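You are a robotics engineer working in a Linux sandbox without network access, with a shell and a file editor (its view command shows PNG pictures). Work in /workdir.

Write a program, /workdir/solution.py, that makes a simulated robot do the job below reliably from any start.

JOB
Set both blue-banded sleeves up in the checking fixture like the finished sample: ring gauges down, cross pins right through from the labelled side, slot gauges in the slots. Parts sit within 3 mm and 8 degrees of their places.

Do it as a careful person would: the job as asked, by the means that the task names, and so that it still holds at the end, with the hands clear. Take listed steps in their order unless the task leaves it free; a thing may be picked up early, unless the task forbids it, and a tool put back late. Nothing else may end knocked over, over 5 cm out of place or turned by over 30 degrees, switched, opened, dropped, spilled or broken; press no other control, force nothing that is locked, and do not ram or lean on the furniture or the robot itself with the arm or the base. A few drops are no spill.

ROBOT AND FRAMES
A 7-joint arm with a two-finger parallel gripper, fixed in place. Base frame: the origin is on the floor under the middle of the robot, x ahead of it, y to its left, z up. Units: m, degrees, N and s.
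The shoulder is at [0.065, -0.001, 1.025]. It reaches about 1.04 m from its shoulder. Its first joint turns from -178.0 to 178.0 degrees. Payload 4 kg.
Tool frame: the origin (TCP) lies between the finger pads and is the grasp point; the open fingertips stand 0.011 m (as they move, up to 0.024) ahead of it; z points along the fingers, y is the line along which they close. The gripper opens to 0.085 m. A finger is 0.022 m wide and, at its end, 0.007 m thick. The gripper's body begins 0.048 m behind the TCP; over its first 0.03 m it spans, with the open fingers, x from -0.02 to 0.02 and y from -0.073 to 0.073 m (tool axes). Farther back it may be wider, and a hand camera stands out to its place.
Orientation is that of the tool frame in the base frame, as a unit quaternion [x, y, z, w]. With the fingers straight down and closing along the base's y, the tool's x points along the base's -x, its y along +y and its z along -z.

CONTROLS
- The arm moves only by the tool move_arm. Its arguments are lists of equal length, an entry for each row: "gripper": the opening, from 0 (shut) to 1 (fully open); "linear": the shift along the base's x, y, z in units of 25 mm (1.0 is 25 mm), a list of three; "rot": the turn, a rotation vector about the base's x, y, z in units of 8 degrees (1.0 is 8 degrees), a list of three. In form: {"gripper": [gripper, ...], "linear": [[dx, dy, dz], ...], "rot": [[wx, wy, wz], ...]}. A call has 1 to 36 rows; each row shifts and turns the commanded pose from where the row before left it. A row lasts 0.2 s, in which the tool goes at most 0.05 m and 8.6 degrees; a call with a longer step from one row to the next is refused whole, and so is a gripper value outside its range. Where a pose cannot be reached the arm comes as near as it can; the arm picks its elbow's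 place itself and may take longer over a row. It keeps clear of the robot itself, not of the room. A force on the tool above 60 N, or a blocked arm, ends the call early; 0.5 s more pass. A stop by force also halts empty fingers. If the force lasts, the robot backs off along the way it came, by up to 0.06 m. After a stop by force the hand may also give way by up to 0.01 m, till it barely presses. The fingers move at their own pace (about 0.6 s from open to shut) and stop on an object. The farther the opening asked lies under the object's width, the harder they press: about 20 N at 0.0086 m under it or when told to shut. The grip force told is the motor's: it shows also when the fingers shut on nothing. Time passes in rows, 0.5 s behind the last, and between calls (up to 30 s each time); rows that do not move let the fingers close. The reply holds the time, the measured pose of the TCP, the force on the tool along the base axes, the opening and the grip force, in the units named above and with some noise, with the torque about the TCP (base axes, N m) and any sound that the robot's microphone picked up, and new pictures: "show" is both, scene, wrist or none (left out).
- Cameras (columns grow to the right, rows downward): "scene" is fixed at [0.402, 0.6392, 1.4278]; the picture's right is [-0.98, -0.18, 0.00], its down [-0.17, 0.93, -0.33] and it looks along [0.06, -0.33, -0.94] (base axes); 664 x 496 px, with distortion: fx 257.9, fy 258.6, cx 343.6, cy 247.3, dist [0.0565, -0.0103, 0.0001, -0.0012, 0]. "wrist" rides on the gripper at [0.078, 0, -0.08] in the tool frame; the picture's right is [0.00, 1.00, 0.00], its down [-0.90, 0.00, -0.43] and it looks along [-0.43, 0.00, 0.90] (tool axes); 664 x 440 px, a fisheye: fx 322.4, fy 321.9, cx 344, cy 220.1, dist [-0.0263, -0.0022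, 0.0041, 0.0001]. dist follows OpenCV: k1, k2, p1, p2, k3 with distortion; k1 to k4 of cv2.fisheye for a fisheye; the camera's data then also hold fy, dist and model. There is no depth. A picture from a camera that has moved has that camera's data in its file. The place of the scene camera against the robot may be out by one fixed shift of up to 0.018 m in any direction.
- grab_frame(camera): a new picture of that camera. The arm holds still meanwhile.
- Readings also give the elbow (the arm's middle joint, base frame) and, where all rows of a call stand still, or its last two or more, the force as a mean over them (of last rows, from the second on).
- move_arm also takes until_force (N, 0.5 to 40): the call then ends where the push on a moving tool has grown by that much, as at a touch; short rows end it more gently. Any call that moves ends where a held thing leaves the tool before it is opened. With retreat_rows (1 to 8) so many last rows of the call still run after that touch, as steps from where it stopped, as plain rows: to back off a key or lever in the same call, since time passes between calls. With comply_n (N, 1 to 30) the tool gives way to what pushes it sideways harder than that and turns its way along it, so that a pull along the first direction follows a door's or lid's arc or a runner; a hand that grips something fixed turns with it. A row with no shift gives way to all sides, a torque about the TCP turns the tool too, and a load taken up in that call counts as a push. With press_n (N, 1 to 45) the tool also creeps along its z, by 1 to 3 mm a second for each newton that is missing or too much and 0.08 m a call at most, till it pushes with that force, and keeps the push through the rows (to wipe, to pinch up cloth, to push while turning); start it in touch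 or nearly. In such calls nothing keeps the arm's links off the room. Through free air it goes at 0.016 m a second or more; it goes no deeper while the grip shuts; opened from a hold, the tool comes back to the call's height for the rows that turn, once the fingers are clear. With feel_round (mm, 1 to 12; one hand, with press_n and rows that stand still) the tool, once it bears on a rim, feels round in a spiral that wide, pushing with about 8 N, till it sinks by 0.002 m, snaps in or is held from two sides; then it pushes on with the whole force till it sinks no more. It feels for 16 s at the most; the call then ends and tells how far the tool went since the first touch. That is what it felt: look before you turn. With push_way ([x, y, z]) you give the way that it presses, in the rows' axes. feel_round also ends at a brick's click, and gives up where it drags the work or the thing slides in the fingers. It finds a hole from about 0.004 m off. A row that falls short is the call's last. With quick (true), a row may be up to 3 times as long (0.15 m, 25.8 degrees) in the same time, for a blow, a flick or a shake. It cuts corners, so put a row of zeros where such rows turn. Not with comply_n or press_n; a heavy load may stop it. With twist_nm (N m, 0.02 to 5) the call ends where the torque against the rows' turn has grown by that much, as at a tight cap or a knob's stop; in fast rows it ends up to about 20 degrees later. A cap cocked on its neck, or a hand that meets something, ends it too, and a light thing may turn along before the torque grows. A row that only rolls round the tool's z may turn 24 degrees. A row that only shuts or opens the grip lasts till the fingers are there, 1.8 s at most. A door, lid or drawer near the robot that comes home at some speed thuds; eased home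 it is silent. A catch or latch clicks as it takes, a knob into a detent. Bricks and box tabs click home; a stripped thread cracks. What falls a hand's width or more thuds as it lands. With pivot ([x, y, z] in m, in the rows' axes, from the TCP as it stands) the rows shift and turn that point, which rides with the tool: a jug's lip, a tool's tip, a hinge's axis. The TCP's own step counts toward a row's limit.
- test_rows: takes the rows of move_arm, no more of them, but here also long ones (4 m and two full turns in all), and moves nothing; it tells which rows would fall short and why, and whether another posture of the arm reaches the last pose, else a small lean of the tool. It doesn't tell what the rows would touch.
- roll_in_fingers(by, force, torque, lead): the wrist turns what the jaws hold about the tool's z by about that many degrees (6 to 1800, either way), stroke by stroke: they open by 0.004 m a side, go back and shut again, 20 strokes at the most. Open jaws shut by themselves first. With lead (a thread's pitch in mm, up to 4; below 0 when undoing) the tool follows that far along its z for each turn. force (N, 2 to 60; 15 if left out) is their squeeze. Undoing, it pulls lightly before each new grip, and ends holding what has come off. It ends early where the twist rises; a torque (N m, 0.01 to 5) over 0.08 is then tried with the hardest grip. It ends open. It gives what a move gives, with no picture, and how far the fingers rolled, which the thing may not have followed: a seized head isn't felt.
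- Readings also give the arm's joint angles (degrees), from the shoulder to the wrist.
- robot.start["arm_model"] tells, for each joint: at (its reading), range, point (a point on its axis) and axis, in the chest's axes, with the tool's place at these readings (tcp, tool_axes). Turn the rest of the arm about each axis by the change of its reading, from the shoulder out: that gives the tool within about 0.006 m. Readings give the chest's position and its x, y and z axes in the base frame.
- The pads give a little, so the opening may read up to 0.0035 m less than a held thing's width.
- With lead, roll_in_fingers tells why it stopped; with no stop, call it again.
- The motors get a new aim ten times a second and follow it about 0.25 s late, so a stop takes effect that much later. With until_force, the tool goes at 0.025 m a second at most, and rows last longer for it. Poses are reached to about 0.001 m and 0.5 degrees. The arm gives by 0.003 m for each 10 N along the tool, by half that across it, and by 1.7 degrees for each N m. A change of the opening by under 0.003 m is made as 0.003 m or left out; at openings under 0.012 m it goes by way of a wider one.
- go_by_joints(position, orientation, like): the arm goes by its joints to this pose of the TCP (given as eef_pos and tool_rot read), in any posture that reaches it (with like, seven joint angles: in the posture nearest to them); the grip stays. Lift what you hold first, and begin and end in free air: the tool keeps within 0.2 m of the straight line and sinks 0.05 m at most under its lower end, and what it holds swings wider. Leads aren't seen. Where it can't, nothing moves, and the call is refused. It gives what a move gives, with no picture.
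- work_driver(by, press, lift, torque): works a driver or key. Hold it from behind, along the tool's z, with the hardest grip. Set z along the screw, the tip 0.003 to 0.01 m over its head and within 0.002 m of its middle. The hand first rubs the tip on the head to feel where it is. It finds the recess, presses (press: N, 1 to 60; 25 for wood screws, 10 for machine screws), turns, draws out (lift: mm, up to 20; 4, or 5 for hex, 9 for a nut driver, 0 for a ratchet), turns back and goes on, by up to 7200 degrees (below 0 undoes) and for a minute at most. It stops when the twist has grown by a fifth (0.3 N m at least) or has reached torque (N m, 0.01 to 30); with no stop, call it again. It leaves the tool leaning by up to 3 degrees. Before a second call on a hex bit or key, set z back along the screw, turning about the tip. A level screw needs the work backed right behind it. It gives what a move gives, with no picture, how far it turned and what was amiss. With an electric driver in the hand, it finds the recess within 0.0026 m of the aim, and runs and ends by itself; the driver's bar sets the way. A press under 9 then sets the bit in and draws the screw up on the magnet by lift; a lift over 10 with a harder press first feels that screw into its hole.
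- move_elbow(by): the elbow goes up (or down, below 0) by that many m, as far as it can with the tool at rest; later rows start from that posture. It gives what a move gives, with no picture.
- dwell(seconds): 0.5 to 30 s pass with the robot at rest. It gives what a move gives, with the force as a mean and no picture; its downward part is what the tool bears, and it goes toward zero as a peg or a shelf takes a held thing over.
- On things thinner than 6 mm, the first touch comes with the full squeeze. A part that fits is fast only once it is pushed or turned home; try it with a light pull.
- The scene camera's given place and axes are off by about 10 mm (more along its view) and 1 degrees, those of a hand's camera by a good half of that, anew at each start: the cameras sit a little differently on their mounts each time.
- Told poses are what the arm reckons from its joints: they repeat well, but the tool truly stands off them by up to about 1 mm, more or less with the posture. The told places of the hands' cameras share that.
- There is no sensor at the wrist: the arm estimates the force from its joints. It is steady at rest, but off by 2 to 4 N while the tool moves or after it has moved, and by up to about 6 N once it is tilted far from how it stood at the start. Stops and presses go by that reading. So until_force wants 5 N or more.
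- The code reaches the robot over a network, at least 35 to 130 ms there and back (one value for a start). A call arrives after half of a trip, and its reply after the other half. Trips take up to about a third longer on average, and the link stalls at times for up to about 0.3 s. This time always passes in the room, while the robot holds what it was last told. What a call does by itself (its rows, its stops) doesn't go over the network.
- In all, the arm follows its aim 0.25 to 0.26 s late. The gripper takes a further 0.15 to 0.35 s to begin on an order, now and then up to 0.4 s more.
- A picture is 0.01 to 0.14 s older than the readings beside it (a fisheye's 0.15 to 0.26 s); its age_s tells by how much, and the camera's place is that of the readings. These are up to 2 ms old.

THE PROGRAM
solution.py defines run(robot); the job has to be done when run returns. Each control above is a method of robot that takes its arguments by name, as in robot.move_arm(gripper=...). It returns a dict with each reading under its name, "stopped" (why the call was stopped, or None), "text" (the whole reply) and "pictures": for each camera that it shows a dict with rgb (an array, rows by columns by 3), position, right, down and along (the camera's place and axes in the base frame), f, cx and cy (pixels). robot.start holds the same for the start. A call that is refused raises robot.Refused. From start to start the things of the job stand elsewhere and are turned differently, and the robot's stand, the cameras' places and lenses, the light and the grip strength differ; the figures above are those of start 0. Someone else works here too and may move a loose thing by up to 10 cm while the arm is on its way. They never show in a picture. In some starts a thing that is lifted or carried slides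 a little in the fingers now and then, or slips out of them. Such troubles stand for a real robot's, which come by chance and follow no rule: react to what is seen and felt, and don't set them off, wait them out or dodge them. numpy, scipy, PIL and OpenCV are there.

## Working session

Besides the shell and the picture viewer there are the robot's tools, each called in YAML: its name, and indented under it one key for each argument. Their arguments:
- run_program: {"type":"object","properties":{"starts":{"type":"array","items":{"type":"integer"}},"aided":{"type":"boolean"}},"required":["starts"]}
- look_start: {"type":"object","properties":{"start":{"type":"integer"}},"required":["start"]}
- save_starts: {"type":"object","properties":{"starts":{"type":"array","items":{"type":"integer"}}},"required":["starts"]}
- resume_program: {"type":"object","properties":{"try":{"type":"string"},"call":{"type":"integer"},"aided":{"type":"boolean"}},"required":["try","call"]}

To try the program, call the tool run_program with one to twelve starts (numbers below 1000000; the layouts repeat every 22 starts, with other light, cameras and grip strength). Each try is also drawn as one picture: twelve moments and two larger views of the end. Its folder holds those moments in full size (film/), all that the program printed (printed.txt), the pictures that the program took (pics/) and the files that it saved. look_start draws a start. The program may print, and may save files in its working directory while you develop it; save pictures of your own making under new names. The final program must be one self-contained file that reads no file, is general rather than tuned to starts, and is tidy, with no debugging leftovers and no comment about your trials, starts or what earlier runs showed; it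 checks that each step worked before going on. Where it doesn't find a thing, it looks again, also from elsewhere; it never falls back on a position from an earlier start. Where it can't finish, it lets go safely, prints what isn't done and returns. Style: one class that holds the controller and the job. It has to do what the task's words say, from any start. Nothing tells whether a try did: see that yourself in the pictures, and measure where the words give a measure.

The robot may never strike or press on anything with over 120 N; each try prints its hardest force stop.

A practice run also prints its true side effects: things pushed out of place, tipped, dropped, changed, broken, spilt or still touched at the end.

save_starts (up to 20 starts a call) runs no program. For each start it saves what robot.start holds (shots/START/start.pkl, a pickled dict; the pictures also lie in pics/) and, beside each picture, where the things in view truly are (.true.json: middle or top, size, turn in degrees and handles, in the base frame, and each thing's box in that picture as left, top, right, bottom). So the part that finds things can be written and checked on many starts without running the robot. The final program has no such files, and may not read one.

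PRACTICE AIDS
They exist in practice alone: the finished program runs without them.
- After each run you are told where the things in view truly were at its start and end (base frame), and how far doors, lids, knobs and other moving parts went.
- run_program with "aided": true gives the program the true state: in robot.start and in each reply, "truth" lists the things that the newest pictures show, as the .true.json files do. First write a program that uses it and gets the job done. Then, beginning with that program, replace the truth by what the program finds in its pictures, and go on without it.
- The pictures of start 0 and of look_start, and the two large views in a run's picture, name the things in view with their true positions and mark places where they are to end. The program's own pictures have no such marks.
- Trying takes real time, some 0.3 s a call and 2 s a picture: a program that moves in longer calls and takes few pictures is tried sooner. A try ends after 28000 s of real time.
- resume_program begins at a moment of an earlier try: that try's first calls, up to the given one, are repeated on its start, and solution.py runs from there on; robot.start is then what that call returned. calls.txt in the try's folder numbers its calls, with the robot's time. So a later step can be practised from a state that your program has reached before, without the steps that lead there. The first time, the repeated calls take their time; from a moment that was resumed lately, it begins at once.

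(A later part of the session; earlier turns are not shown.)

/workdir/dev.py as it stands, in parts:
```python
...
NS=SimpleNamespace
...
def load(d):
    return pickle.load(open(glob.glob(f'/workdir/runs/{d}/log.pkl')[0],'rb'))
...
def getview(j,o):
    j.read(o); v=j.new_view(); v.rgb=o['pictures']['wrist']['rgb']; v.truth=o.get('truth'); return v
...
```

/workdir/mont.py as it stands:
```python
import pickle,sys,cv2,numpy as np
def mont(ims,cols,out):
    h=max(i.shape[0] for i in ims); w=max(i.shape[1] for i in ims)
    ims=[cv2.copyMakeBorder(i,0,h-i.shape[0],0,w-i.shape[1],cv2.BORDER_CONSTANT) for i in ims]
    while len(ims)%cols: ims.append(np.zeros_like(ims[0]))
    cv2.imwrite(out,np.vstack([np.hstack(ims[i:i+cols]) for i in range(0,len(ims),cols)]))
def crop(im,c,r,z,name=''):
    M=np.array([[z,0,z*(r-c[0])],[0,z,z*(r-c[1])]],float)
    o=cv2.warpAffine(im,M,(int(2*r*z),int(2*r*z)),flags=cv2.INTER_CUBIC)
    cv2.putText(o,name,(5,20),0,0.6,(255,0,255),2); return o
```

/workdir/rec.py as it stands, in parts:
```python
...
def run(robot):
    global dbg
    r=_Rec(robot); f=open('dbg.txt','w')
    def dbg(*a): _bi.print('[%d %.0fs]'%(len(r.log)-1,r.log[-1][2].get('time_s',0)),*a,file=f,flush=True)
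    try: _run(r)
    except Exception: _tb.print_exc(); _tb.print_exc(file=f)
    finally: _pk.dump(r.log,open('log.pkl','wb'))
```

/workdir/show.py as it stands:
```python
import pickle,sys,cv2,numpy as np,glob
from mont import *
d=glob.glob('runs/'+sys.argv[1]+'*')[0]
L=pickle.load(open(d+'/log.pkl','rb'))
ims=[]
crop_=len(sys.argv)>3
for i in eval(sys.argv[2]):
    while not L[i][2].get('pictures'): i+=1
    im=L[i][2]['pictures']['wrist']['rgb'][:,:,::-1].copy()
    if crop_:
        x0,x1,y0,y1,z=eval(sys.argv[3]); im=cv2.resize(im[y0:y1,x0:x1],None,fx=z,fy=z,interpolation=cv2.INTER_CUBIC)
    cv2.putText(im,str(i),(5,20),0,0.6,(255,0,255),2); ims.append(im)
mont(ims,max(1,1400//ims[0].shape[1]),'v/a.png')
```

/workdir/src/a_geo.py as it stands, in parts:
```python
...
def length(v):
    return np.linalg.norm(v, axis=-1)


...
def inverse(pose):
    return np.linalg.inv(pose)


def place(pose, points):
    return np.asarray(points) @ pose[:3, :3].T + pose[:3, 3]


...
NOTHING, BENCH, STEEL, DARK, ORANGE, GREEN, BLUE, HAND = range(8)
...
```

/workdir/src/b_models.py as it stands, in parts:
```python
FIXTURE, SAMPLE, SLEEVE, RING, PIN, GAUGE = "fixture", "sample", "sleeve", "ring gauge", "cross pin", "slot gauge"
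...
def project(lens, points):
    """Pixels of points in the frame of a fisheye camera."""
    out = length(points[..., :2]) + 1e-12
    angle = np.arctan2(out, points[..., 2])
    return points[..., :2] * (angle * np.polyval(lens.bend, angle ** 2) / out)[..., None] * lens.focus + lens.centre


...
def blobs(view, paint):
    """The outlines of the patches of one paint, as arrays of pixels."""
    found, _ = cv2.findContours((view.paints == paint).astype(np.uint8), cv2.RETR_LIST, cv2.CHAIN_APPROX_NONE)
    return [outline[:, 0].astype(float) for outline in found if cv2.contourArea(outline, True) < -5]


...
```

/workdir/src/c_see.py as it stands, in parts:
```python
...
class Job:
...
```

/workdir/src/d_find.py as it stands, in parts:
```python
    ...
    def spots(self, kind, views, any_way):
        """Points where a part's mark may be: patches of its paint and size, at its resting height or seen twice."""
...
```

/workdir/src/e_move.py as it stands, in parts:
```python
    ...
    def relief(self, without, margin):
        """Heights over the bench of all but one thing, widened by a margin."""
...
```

```bash
cd /workdir; cut -c1-170 runs/010_start1/dbg.txt | grep -v "twist"; grep -c twist runs/010_start1/dbg.txt
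```

```text
[2 7s] plate 1.8602997046454173
[2 7s] fixture 0.8860760415383496 [585.97 337.49 730.19]
[4 13s] cal [ 72.82   2.99 -78.91] 729.4563539098294 0.8440309733677798
[6 18s] cal [ 72.72   4.03 -81.42] 731.83729821035 0.864790190379381
[8 22s] cal [ 75.74   2.97 -83.37] 734.8036740944176 0.8585377308379221
[10 27s] cal [ 75.73   2.73 -83.62] 734.8902809352192 0.8506111637720306
[12 32s] cal [ 75.72   2.64 -83.88] 734.986319451427 0.8342217026267186
[12 32s] label 0.11114636 0.010970529
[22 50s] find sample [339.47 608.36 734.99] [ 0. -0.  1.] [0.61 0.89] True True
[22 50s] find sleeve [369.72 485.4  734.99] [0. 0. 1.] [0.68 0.55] True True
[22 50s] find ring gauge [614.65 432.95 734.99] [0. 0. 1.] [0.89 0.81] True True
[22 50s] find ring gauge [682.4  219.65 734.99] [0. 0. 1.] [0.9 0.8] True True
[22 50s] find ring gauge [431.59 771.3  734.99] [ 0. -0.  1.] [0.33 0.42] True False
[22 50s] find ring gauge [551.51 643.47 734.99] [ 0. -0.  1.] [0.25 0.44] True False
[22 50s] find ring gauge [766.8  527.44 734.99] [ 0. -0.  1.] [0.34 0.26] True False
[22 50s] find ring gauge [477.44 727.7  734.99] [-0. -0.  1.] [0.23 0.33] True False
[22 50s] find cross pin [549.1  163.78 743.59] [ 0.58 -0.81  0.  ] [0.76 0.88] True True
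[22 50s] find cross pin [497.88 300.24 743.59] [-0.12 -0.99  0.  ] [0.73 0.88] True True
[22 50s] find cross pin [482.3  724.57 743.59] [-0.77  0.63  0.  ] [0.19 0.34] True False
[22 50s] find cross pin [487.21 699.11 743.59] [-0.24  0.97 -0.  ] [0.17 0.26] True False
[22 50s] find cross pin [569.14 700.16 743.59] [-0.69  0.72  0.  ] [0.13 0.26] True False
[22 50s] find slot gauge [656.25 121.1  734.99] [-0.  0.  1.] [0.83 0.83] True True
[22 50s] find slot gauge [463.53 402.88 734.99] [-0.  0.  1.] [0.78 0.88] True True
[22 50s] cal [ 74.97   2.97 -83.67] 735.071291658159 0.8176586968625328
[22 50s] plan sleeve 0.2 lean 0.0 heading 69.0
[24 64s] hover sleeve [0.66 0.5 ] [ 0.    0.26 -0.   -0.    0.   -0.  ]
[28 71s] shut 0.0344 38.4 [-0.04 -0.44 -0.39]
[29 72s] grip sleeve [0.64 0.64] [-0.27  0.07 -0.06  0.03 -0.15 -0.  ] 0.0344
[31 77s] grip sleeve [0.76 0.7 ] [-0.28  0.11  0.14  0.05 -0.28 -0.  ] 0.034
[31 77s] track 560 0.7902339912937912 [ 0.23  0.01 -0.01]
[36 87s] pushed [0.18 0.11 0.27] [-0.2, -0.8, 1.6]
[37 88s] track 552 0.7643416775729809 [ 0.27 -0.36 -0.16]
[37 88s] grip sleeve [0.68 0.7 ] [-0.34  0.08  0.05  0.06 -0.4  -0.  ] 0.034
[37 88s] short 0.354076923367308
[41 94s] track 1015 0.7749166422630436 [-0.11  0.4   0.17]
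[41 94s] inspect sleeve [0.69 0.8 ] [('left', array([ -0.07,  -0.52,   0.13,   0.19,   0.58, 178.12]))]
[53 114s] find sleeve [555.54 364.68 805.19] [-0.08  0.04 -1.  ] [0.74 0.64] True False
[53 114s] find sleeve [544.85 360.08 796.84] [ 0.35  0.44 -0.83] [0.34 0.35] False False
[67 149s] find sleeve [762.18  50.77 735.07] [-0. -0.  1.] [0.74 0.49] True True
[67 149s] find sleeve [762.18  50.77 735.07] [-0. -0.  1.] [0.74 0.49] True False
[67 149s] find sleeve [762.15  50.77 735.21] [-0. -0.  1.] [0.73 0.49] True False
[67 149s] find sleeve [762.14  50.8  735.21] [ 0. -0.  1.] [0.73 0.5 ] True False
[67 149s] find sleeve [558.61 373.84 793.58] [-0.52 -0.43 -0.74] [0.34 0.39] True False
[67 149s] plan sleeve 0.8 lean 5.0 heading -14.0
[69 161s] hover sleeve [0.56 0.3 ] [ 0.43  0.02 -0.    0.    0.    0.  ]
[73 168s] shut 0.034 38.6 [0.29 0.19 0.53]
[74 169s] grip sleeve [0.67 0.67] [-0.04  0.06  0.27  0.04 -0.22  0.  ] 0.034
[76 175s] grip sleeve [0.74 0.72] [-0.78  0.09  4.27  0.06  0.71  0.  ] 0.0344
[76 175s] track 353 0.8147653277479339 [-0.32 -0.18 -0.1 ]
[79 182s] pushed [0.24 0.49 0.19] [-0.1, -0.3, 2.4]
[80 183s] track 324 0.6989566226816941 [0.45 0.27 0.08]
[80 183s] grip sleeve [0.69 0.69] [-0.69  0.09  3.87  0.06  0.45  0.01] 0.0344
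[80 183s] short 0.5913653530197349
[84 190s] track 637 0.7520628118184373 [-0.15 -0.05 -0.  ]
[84 190s] inspect sleeve [0.69 0.79] [('right', array([   0.01,   -0.41,    0.04,    0.  ,   -0.55, -179.98]))]
[84 190s] plan ring gauge 1.1 lean 5.0 heading 40.0
[86 194s] hover ring gauge [0.88 0.76] [ 0.24 -0.04 -0.   -0.    0.   -0.  ]
[90 201s] shut 0.056 39.1 [-0.1  -0.44 -0.32]
[92 205s] grip ring gauge [0.7  0.89] [-0.34  0.08  0.48  0.02 -0.18  0.  ] 0.056
[92 205s] track 295 0.7647383011868646 [-0.21  0.    0.03]
[94 212s] pushed [ 0.06  0.66 -0.4 ] [-2.6, -2.7, 2.1]
[95 213s] track 419 0.7180997505650759 [ 0.46  0.04 -0.01]
[95 213s] grip ring gauge [0.53 0.91] [-0.49  0.08  0.93  0.03  0.    0.  ] 0.056
[95 213s] short -0.8635730565934585
[99 219s] track 750 0.7366195964888618 [-0.16 -0.07 -0.05]
[99 219s] inspect ring gauge [0.72 0.95] [('left', array([-0.1 ,  0.36, -0.92,  0.06,  0.19, 44.66]))]
[99 219s] plan ring gauge 0.3 lean 0.0 heading -11.0
[101 224s] hover ring gauge [0.85 0.7 ] [ 0.31 -0.1  -0.   -0.    0.   -0.  ]
[105 231s] shut 0.0555 39.4 [-0.15  0.23  0.17]
[107 235s] grip ring gauge [0.72 0.92] [-0.23  0.06  0.69  0.02 -0.73 -0.  ] 0.0555
[107 235s] track 274 0.7550881900254766 [-0.41 -0.52  0.3 ]
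[109 242s] pushed [-0.57  0.18 -0.59] [-0.9, 0.1, 1.9]
[110 243s] track 212 0.6611154219512501 [ 0.17  0.2  -0.21]
[110 243s] grip ring gauge [0.53 0.88] [-0.16  0.09  0.89  0.02 -0.04 -0.  ] 0.0555
[110 243s] short -0.7847699487222304
[114 249s] track 486 0.7631980715127805 [-0.06 -0.08  0.01]
[114 249s] inspect ring gauge [0.78 0.92] [('right', array([-0.29,  0.38, -0.52,  0.14, -0.4 , 44.98]))]
[114 249s] plan cross pin 1.2 lean 0.0 heading -97.0
[116 254s] hover cross pin [0.76 0.89] [-0.08 -0.62  0.    0.   -0.    0.08]
[120 262s] shut 0.0196 38.7 [ 0.27 -0.22  0.35]
[122 269s] grip cross pin [0.61 0.76] [ 0.13  0.03  0.47  0.   -0.23 -0.01] 0.0196
[122 269s] track 172 0.872450738830605 [ 0.27 -0.33 -0.14]
[124 272s] grip cross pin [0.62 0.75] [ 0.09  0.09  0.72  0.    0.   -0.05] 0.0196
[124 272s] track 207 0.8497314724536312 [0.25 0.48 0.08]
[127 279s] pushed [ 0.05 -0.12 -0.97] [-1.9, 0.3, -2.6]
[128 280s] track 420 0.8129015611968878 [-0.47 -0.4  -0.06]
[128 280s] grip cross pin [0.67 0.6 ] [0.08 0.09 0.63 0.   0.01 0.01] 0.0196
[128 280s] short 0.5165763783802069
[132 286s] track 768 0.8173907454654772 [-0.19  0.43 -0.02]
[132 286s] inspect cross pin [0.64 0.88] [('left', array([-0.27, -0.58,  1.  , -0.22,  0.15, -0.05]))]
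[132 286s] plan cross pin 5.2 lean 10.0 heading -55.0
[134 292s] hover cross pin [0.73 0.89] [ 0.17 -0.31 -0.   -0.   -0.    0.02]
[138 300s] shut 0.0196 38.5 [-0.35 -0.34  0.19]
[139 304s] TROUBLE a cross pin slipped out of the fingers
[145 315s] find cross pin [611.15 231.91 743.67] [ 0.93 -0.38 -0.  ] [0.7  0.87] True True
[145 315s] find cross pin [609.88 231.18 746.03] [ 0.93 -0.36 -0.06] [0.78 0.87] True False
[145 315s] plan cross pin 11.5 lean 15.0 heading -22.0
[147 323s] hover cross pin [0.59 0.87] [-0.28  0.04 -0.   -0.   -0.    0.04]
[150 329s] TROUBLE a cross pin could not be reached with the fingers
[156 341s] find cross pin [610.87 231.59 743.67] [ 0.93 -0.36 -0.  ] [0.71 0.89] True True
[156 341s] find cross pin [611.15 231.57 742.98] [ 0.94 -0.35 -0.04] [0.74 0.88] True False
[156 341s] plan cross pin 18.5 lean 18.0 heading -20.0
[158 350s] hover cross pin [0.51 0.89] [ 0.5   0.47 -0.   -0.   -0.   -0.82]
[161 356s] TROUBLE a cross pin could not be reached with the fingers
[167 368s] find cross pin [610.73 231.46 743.67] [ 0.93 -0.36 -0.  ] [0.71 0.88] True True
[167 368s] find cross pin [610.92 231.43 743.09] [ 0.93 -0.36 -0.05] [0.81 0.86] True False
[167 368s] plan cross pin 23.5 lean 18.0 heading -23.0
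[169 376s] hover cross pin [0.54 0.86] [ 0.14  0.46 -0.    0.   -0.   -0.51]
[173 384s] shut 0.0176 38.6 [0.38 0.01 1.78]
[175 389s] grip cross pin [0.38 0.73] [-0.13 -0.56  1.67  0.01  0.11 -0.07] 0.0176
[175 389s] track 283 0.722062442170831 [0.45 0.37 0.09]
[177 392s] grip cross pin [0.39 0.72] [-0.11 -0.64  1.69  0.01  0.19 -0.11] 0.0176
[177 392s] track 264 0.6360674241497843 [-0.44 -0.33  0.08]
[182 402s] pushed [-0.19 -0.22 -1.28] [-2.0, -1.0, -2.8]
[183 403s] track 246 0.8105472288761572 [-0.16  0.22  0.09]
[183 403s] grip cross pin [0.46 0.63] [-0.13 -0.67  1.42  0.02  0.2  -0.11] 0.0176
[183 403s] short 1.4041541262729273
[187 409s] track 482 0.8545602209036531 [ 0.08 -0.04  0.  ]
[187 409s] inspect cross pin [0.46 0.9 ] [('right', array([-0.61, -0.59, -0.79, -0.27,  0.55,  0.33]))]
[187 409s] plan slot gauge 0.9 lean 0.0 heading 49.0
[189 413s] hover slot gauge [0.81 0.89] [ 0.25 -0.24 -0.   -0.    0.   -0.  ]
[193 421s] shut 0.0236 38.9 [0.29 0.3  0.37]
[195 424s] grip slot gauge [0.56 0.79] [ 0.22  0.15  5.61 -0.02 -0.36  0.  ] 0.0236
[195 424s] track 316 0.7730376109917945 [ 0.3  -0.01 -0.28]
[200 432s] stopped stopped in row 9: the force on the tool changed by as much as was asked; the commanded pose now lies on the row's line, as far along as the tool got [-
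[200 432s] pushed [ 0.24 -0.52  2.89] [-1.6, -1.6, 0.5]
[201 433s] track 309 0.7485755706946485 [-0.01 -0.11  0.07]
[201 433s] grip slot gauge [0.59 0.79] [ 0.08  0.08  5.84 -0.02 -0.12  0.  ] 0.0236
[201 433s] short 2.655785376487474
[205 437s] track 310 0.7344107627422003 [ 0.22 -0.27 -0.01]
[205 437s] grip slot gauge [0.54 0.77] [-0.06 -0.1   5.86 -0.02  0.01  0.  ] 0.0236
[205 437s] short -1.2573143833691791
[209 443s] track 629 0.7928960535280587 [-0.14  0.05 -0.04]
[209 443s] inspect slot gauge [0.78 0.9 ] [('left', array([-0.07, -0.15, -0.7 , -0.16,  0.37, 48.61]))]
[209 443s] plan slot gauge 1.4 lean 0.0 heading 56.0
[211 448s] hover slot gauge [0.78 0.85] [ 0.18  0.14 -0.   -0.    0.    0.  ]
[215 455s] shut 0.024 38.6 [ 0.17 -0.53  0.47]
[217 459s] grip slot gauge [0.64 0.79] [ 0.09  0.05  0.42  0.01 -0.07 -0.  ] 0.024
[217 459s] track 308 0.7286770261452826 [-0.07  0.43  0.03]
[222 467s] stopped stopped in row 9: the force on the tool changed by as much as was asked; the commanded pose now lies on the row's line, as far along as the tool got [-
[222 467s] pushed [-0.25 -0.14  3.48] [-1.4, -0.4, 1.3]
[223 468s] track 305 0.7037449087733727 [-0.05  0.29  0.02]
[223 468s] grip slot gauge [0.6  0.81] [ 0.19 -0.04  0.25 -0.01 -0.17  0.  ] 0.024
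[223 468s] short 3.5508732483727767
[239 481s] track 259 0.8817164566736756 [-0.52 -0.29 -0.17]
[239 481s] grip slot gauge [0.57 0.78] [ 0.05  0.12  0.37  0.   -0.05  0.  ] 0.024
[239 481s] short -0.4651273935873945
[243 488s] track 547 0.8974876491126071 [ 0.34 -0.32 -0.01]
[243 488s] inspect slot gauge [0.77 0.89] [('right', array([ 0.43,  0.77, -0.71,  0.17, -0.08, 96.94]))]
[247 499s] track 413 0.7319312735882608 [-0.3   0.14  0.19]
[247 499s] inspect sleeve [0.71 0.77] [('left', array([  0.49,  -0.01,  -0.44,  -0.7 ,  -0.45, -92.88]))]
[247 499s] inspect sleeve [0.58 0.77] [('right', array([  0.32,  -0.17,   0.33,  -0.79,  -0.39, -94.98]))]
[247 499s] inspect ring gauge [0.84 0.92] [('left', array([ 0.11,  1.21, -0.83, -0.23,  0.27, 44.66]))]
[247 499s] inspect ring gauge [0.8  0.93] [('right', array([ 0.28,  0.77, -0.87,  0.11, -0.27, 44.98]))]
[247 499s] inspect cross pin [0.52 0.82] [('left', array([-0.17, -0.27,  0.1 , -0.24,  0.18, -0.05]))]
[247 499s] inspect cross pin [0.63 0.81] [('right', array([-0.09, -0.42,  0.09, -0.39, -0.13,  0.34]))]
[247 499s] inspect slot gauge [0.74 0.94] [('right', array([ 0.99,  1.3 , -0.94, -0.1 ,  0.21, 96.95]))]
[247 499s] inspect slot gauge [0.8  0.93] [('left', array([ 0.1 ,  0.84, -0.97, -0.73,  0.48, 48.61]))]
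16
```

View /workdir/runs/010_start1/film.png

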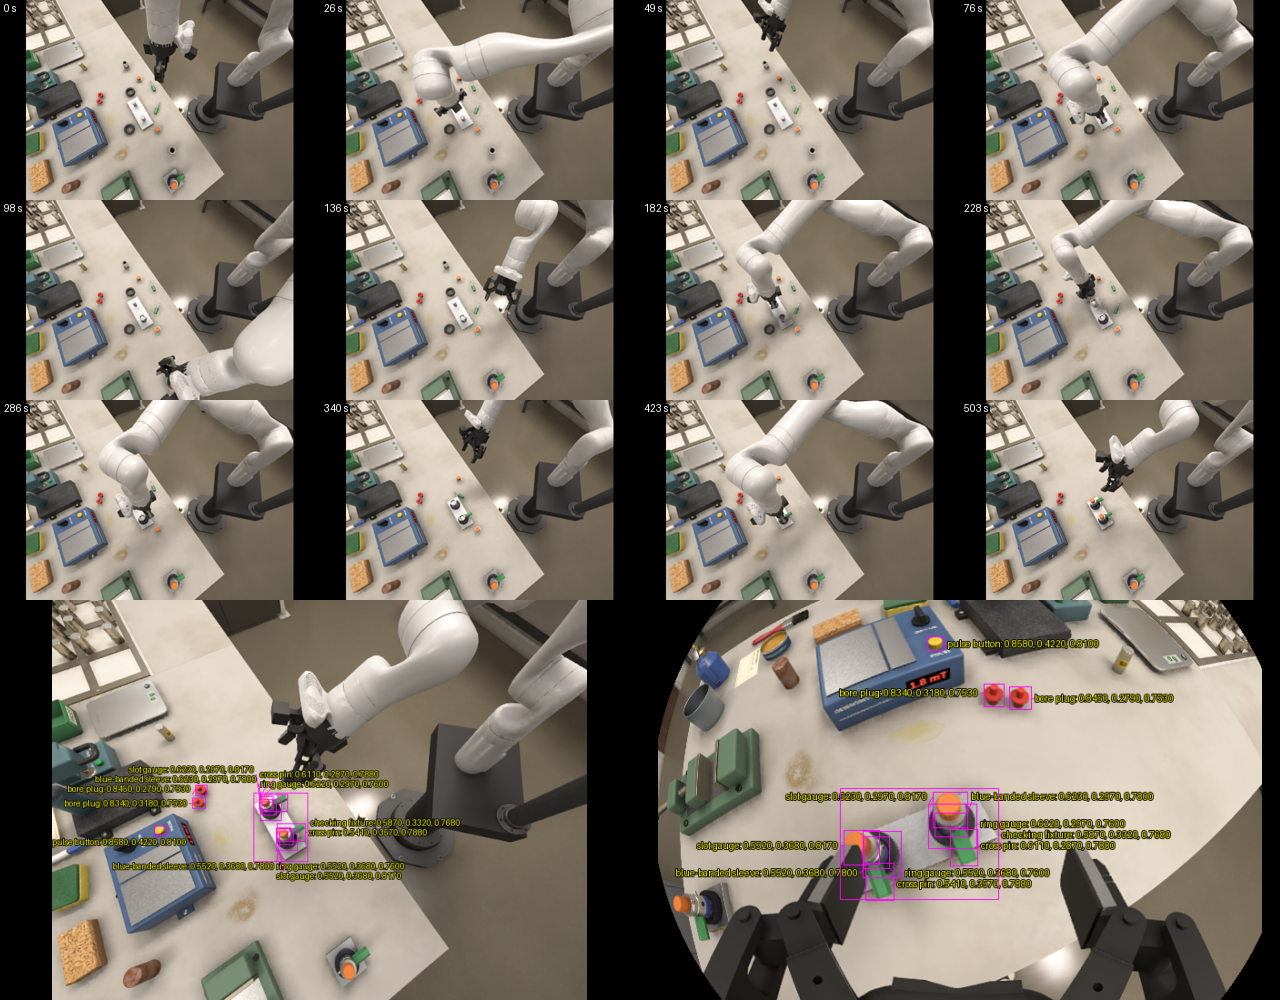

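```bash
cd /workdir; grep twist runs/010_start1/dbg.txt | cut -c1-100; python3 - <<'E'
from dev import *
L=load('010_start1')
for i in (148,149,150,159,160,161,170,171,172,173):
    n,kw,o=L[i]; print(i,len(kw['linear']),np.sum(kw['linear'],0)*25,o['eef_pos'],o['force'],o['ft_torque'],o['gripper_width'],o['stopped'])
E
python3 show.py 010_start1 "[147,169,20,22]"; ls -la --time-style=full-iso runs/010_start1 | head; ls -la --time-style=full-iso solution.py
```

```text
[202 434s] twist 0.200000000000089 [-2.1, -1.7, 2.6] [0.1, -0.24, -0.07]
[203 435s] twist 3.8000000000000256 [-1.2, -0.1, -2.1] [0.06, -0.14, -0.02]
[224 469s] twist 0.0 [0.4, 0.6, 2.3] [0.07, 0.04, 0.07]
[225 470s] twist 0.0 [-0.7, -0.1, 2.4] [0.09, 0.03, -0.02]
[226 471s] twist -0.09999999999998899 [-1.8, -0.4, 5.1] [0.13, -0.05, -0.07]
[227 471s] twist 0.0 [-3.7, -0.4, 6.9] [0.09, -0.15, -0.07]
[228 472s] twist 0.0 [-4.4, -0.4, 6.7] [0.1, -0.36, -0.07]
[229 473s] twist 0.0 [-3.7, -0.6, 6.4] [0.18, -0.34, 0.01]
[230 474s] twist 0.0 [-2.4, -0.3, 5.0] [0.05, -0.13, -0.16]
[231 475s] twist 0.0 [-2.2, -1.2, 5.5] [0.1, -0.02, -0.08]
[232 476s] twist 0.0 [-2.0, 0.1, 5.2] [0.0, 0.02, -0.08]
[233 476s] twist 0.0 [-1.0, -0.1, 4.2] [0.0, 0.16, -0.01]
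[234 477s] twist 0.0 [-2.1, -0.7, 6.4] [0.11, 0.08, -0.16]
[235 478s] twist 0.0 [-2.1, 0.5, 6.9] [-0.07, 0.06, -0.02]
[236 479s] twist 0.09999999999998899 [-2.0, 0.9, 5.6] [0.04, -0.12, 0.0]
[237 480s] twist 3.9000000000000146 [-2.3, 0.0, 1.4] [0.17, -0.21, 0.03]
148 1 [-0.36  0.09  0.  ] [0.6091, 0.227, 0.8333] [-0.4, 1.0, 0.1] [-0.25, 0.09, -0.09] 0.042 None
149 13 [ -0.17  -0.05 -63.47] [0.6087, 0.2275, 0.7692] [-1.7, -0.6, 0.3] [0.14, -0.2, 0.01] 0.042 None
150 3 [ 0.07 -0.35 -5.57] [0.6083, 0.2264, 0.7661] [-2.4, -1.1, 3.0] [0.24, -0.16, -0.07] 0.042 None
159 1 [-0.77 -0.76  0.  ] [0.6129, 0.2243, 0.8356] [-1.8, 1.0, 0.3] [-0.25, -0.29, -0.04] 0.042 None
160 13 [ -0.03   0.52 -63.97] [0.6117, 0.2251, 0.7714] [-1.3, 0.2, -0.8] [-0.04, -0.16, -0.08] 0.042 None
161 4 [ 0.69  0.04 -5.99] [0.6132, 0.2251, 0.7676] [-4.4, -0.1, 2.8] [-0.04, -0.36, -0.34] 0.042 None
170 1 [0.26 0.33 0.  ] [0.6048, 0.2275, 0.8353] [-1.3, -0.5, 0.2] [-0.01, -0.08, -0.11] 0.0416 None
171 13 [  0.13   0.29 -63.96] [0.6048, 0.2278, 0.7709] [-0.8, -1.8, -1.6] [0.29, -0.04, -0.15] 0.0416 None
172 3 [ 0.13  0.11 -5.69] [0.6052, 0.2277, 0.7667] [-1.4, -2.6, -0.5] [0.37, -0.16, 0.0] 0.0416 None
173 3 [0. 0. 0.] [0.6054, 0.228, 0.7672] [-1.8, -0.3, 2.3] [0.05, 0.04, 0.0] 0.0176 None
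total 75648
drwxr-xr-x  4 agent agent     4096 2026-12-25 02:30:50.231118850 +0000 .
drwxr-xr-x 30 agent agent     4096 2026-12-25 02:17:49.631118850 +0000 ..
-rw-r--r--  1 agent agent     5055 1970-01-01 00:00:00.000000000 +0000 calls.txt
-rw-r--r--  1 agent agent    12381 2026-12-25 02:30:26.443118850 +0000 dbg.txt
drwxr-xr-x  2 agent agent     4096 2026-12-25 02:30:50.163118850 +0000 film
-rw-r--r--  1 agent agent  1431739 1970-01-01 00:00:00.000000000 +0000 film.png
-rw-r--r--  1 agent agent 75904234 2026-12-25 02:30:29.479118850 +0000 log.pkl
drwxr-xr-x  2 agent agent    12288 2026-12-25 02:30:24.536105498 +0000 pics
-rw-r--r--  1 agent agent      194 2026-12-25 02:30:29.367118850 +0000 printed.txt
-rw-r--r-- 1 agent agent 66207 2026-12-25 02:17:20.467118850 +0000 solution.py
```

View /workdir/v/a.png

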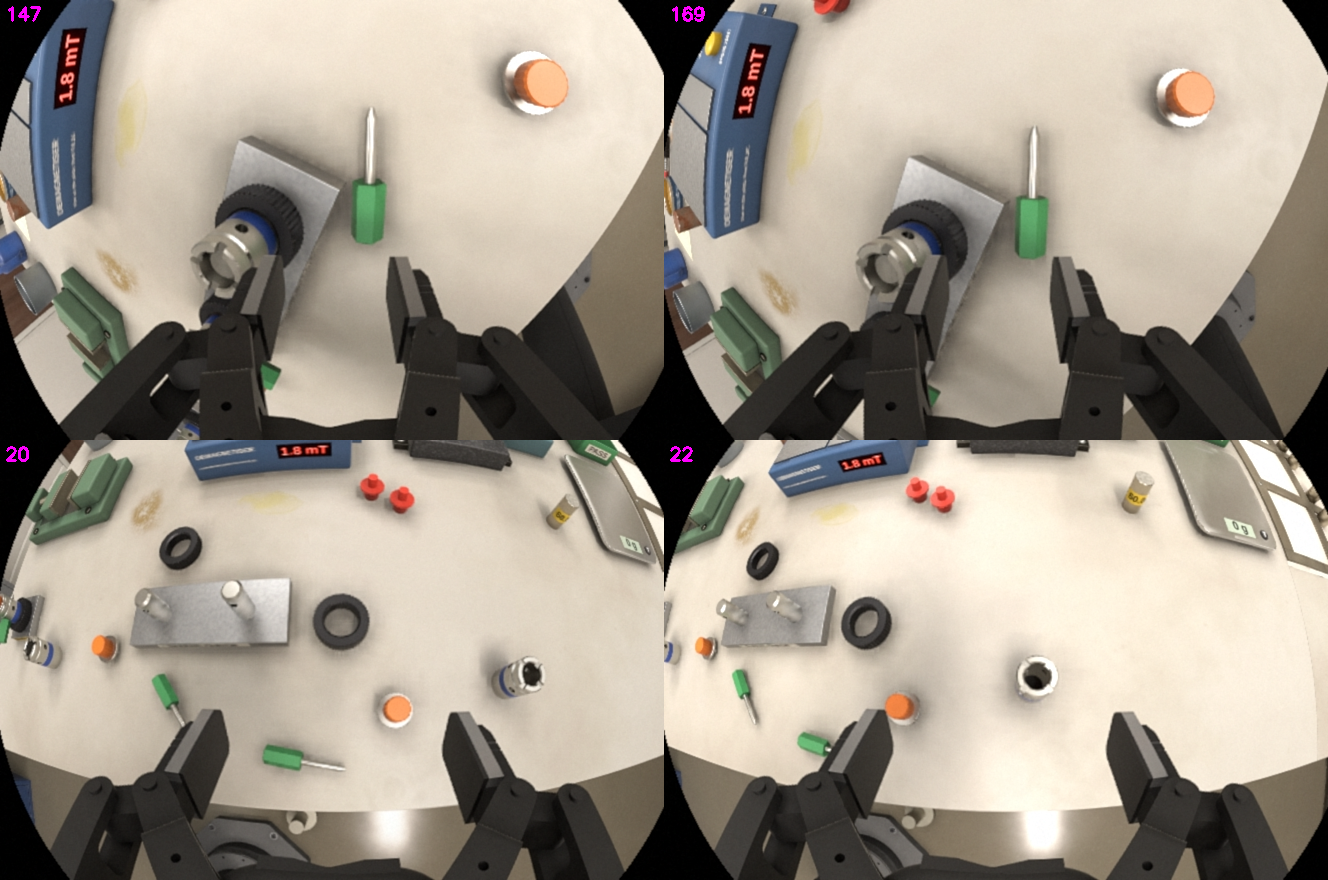

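```bash
cd /workdir; cat >> dev.py <<'E'
def views_of(d,calls,mount=None,bench=0.735):
    L=load(d); j=Job(NS(start=L[0][2])); j.bench=bench
    V=[getview(j,L[i][2]) for i in calls]
    return j,V,L
def replay(d,upto=None,quiet=True):
    """Runs the present code on the logged replies while its calls match in number."""
    L=load(d)
    class R:
        start=L[0][2]; Refused=KeyError; i=0
        def move_arm(s,**kw):
            s.i+=1
            if s.i>(upto or len(L)-1): raise StopIteration
            return L[s.i][2]
    j=Job(R()); j.all=[]; nv=j.new_view
    def new_view():
        v=nv(); v.call=j.robot.i; j.all.append(v); return v
    j.new_view=new_view
    try: j.run()
    except StopIteration: pass
    return j,L
E
cat > t25.py <<'E'
from dev import *
t=time.time(); j,L=replay('010_start1',22); print(time.time()-t)
ims=[]
for v in j.all[-4:]:
    cam=v.tool@j.mount; c=project(v.lens,place(inverse(cam),[.762,.051,.76]))
    im=np.clip(v.image[:,:,::-1]*200,0,255).astype(np.uint8); m=im.copy(); m[v.paints==BLUE]=(255,0,255)
    ims.append(np.vstack([crop(im,c,30,4,str(v.call)),crop(m,c,30,4)]))
    print(v.call,c,[(len(b),b.mean(0)) for b in blobs(v,BLUE) if length(b.mean(0)-c)<30],j.spots(SLEEVE,[v],False))
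R=j.relief(None,0); o=np.hstack([cv2.applyColorMap(np.uint8(np.clip(x/0.16,0,1)*255),cv2.COLORMAP_JET) for x in (j.clutter,R)])
a=np.hstack(ims); o=cv2.resize(o,(1200,600),interpolation=0); cv2.imwrite('v/a.png',np.vstack([np.pad(a,((0,0),(0,1200-a.shape[1]),(0,0))),o]))
E
python3 t25.py
```

```text
12.395483255386353
16 [644.84 156.34] [(37, array([641.32, 158.19]))] [array([0.37, 0.47, 0.76]), array([0.34, 0.61, 0.76])]
18 [604.59 307.35] [(53, array([597.32, 307.74]))] [array([0.38, 0.47, 0.76]), array([0.75, 0.06, 0.76])]
20 [515.2  239.26] [(54, array([503.13, 242.94]))] [array([0.75, 0.06, 0.76]), array([0.38, 0.47, 0.76])]
22 [369.61 241.53] [] []
```

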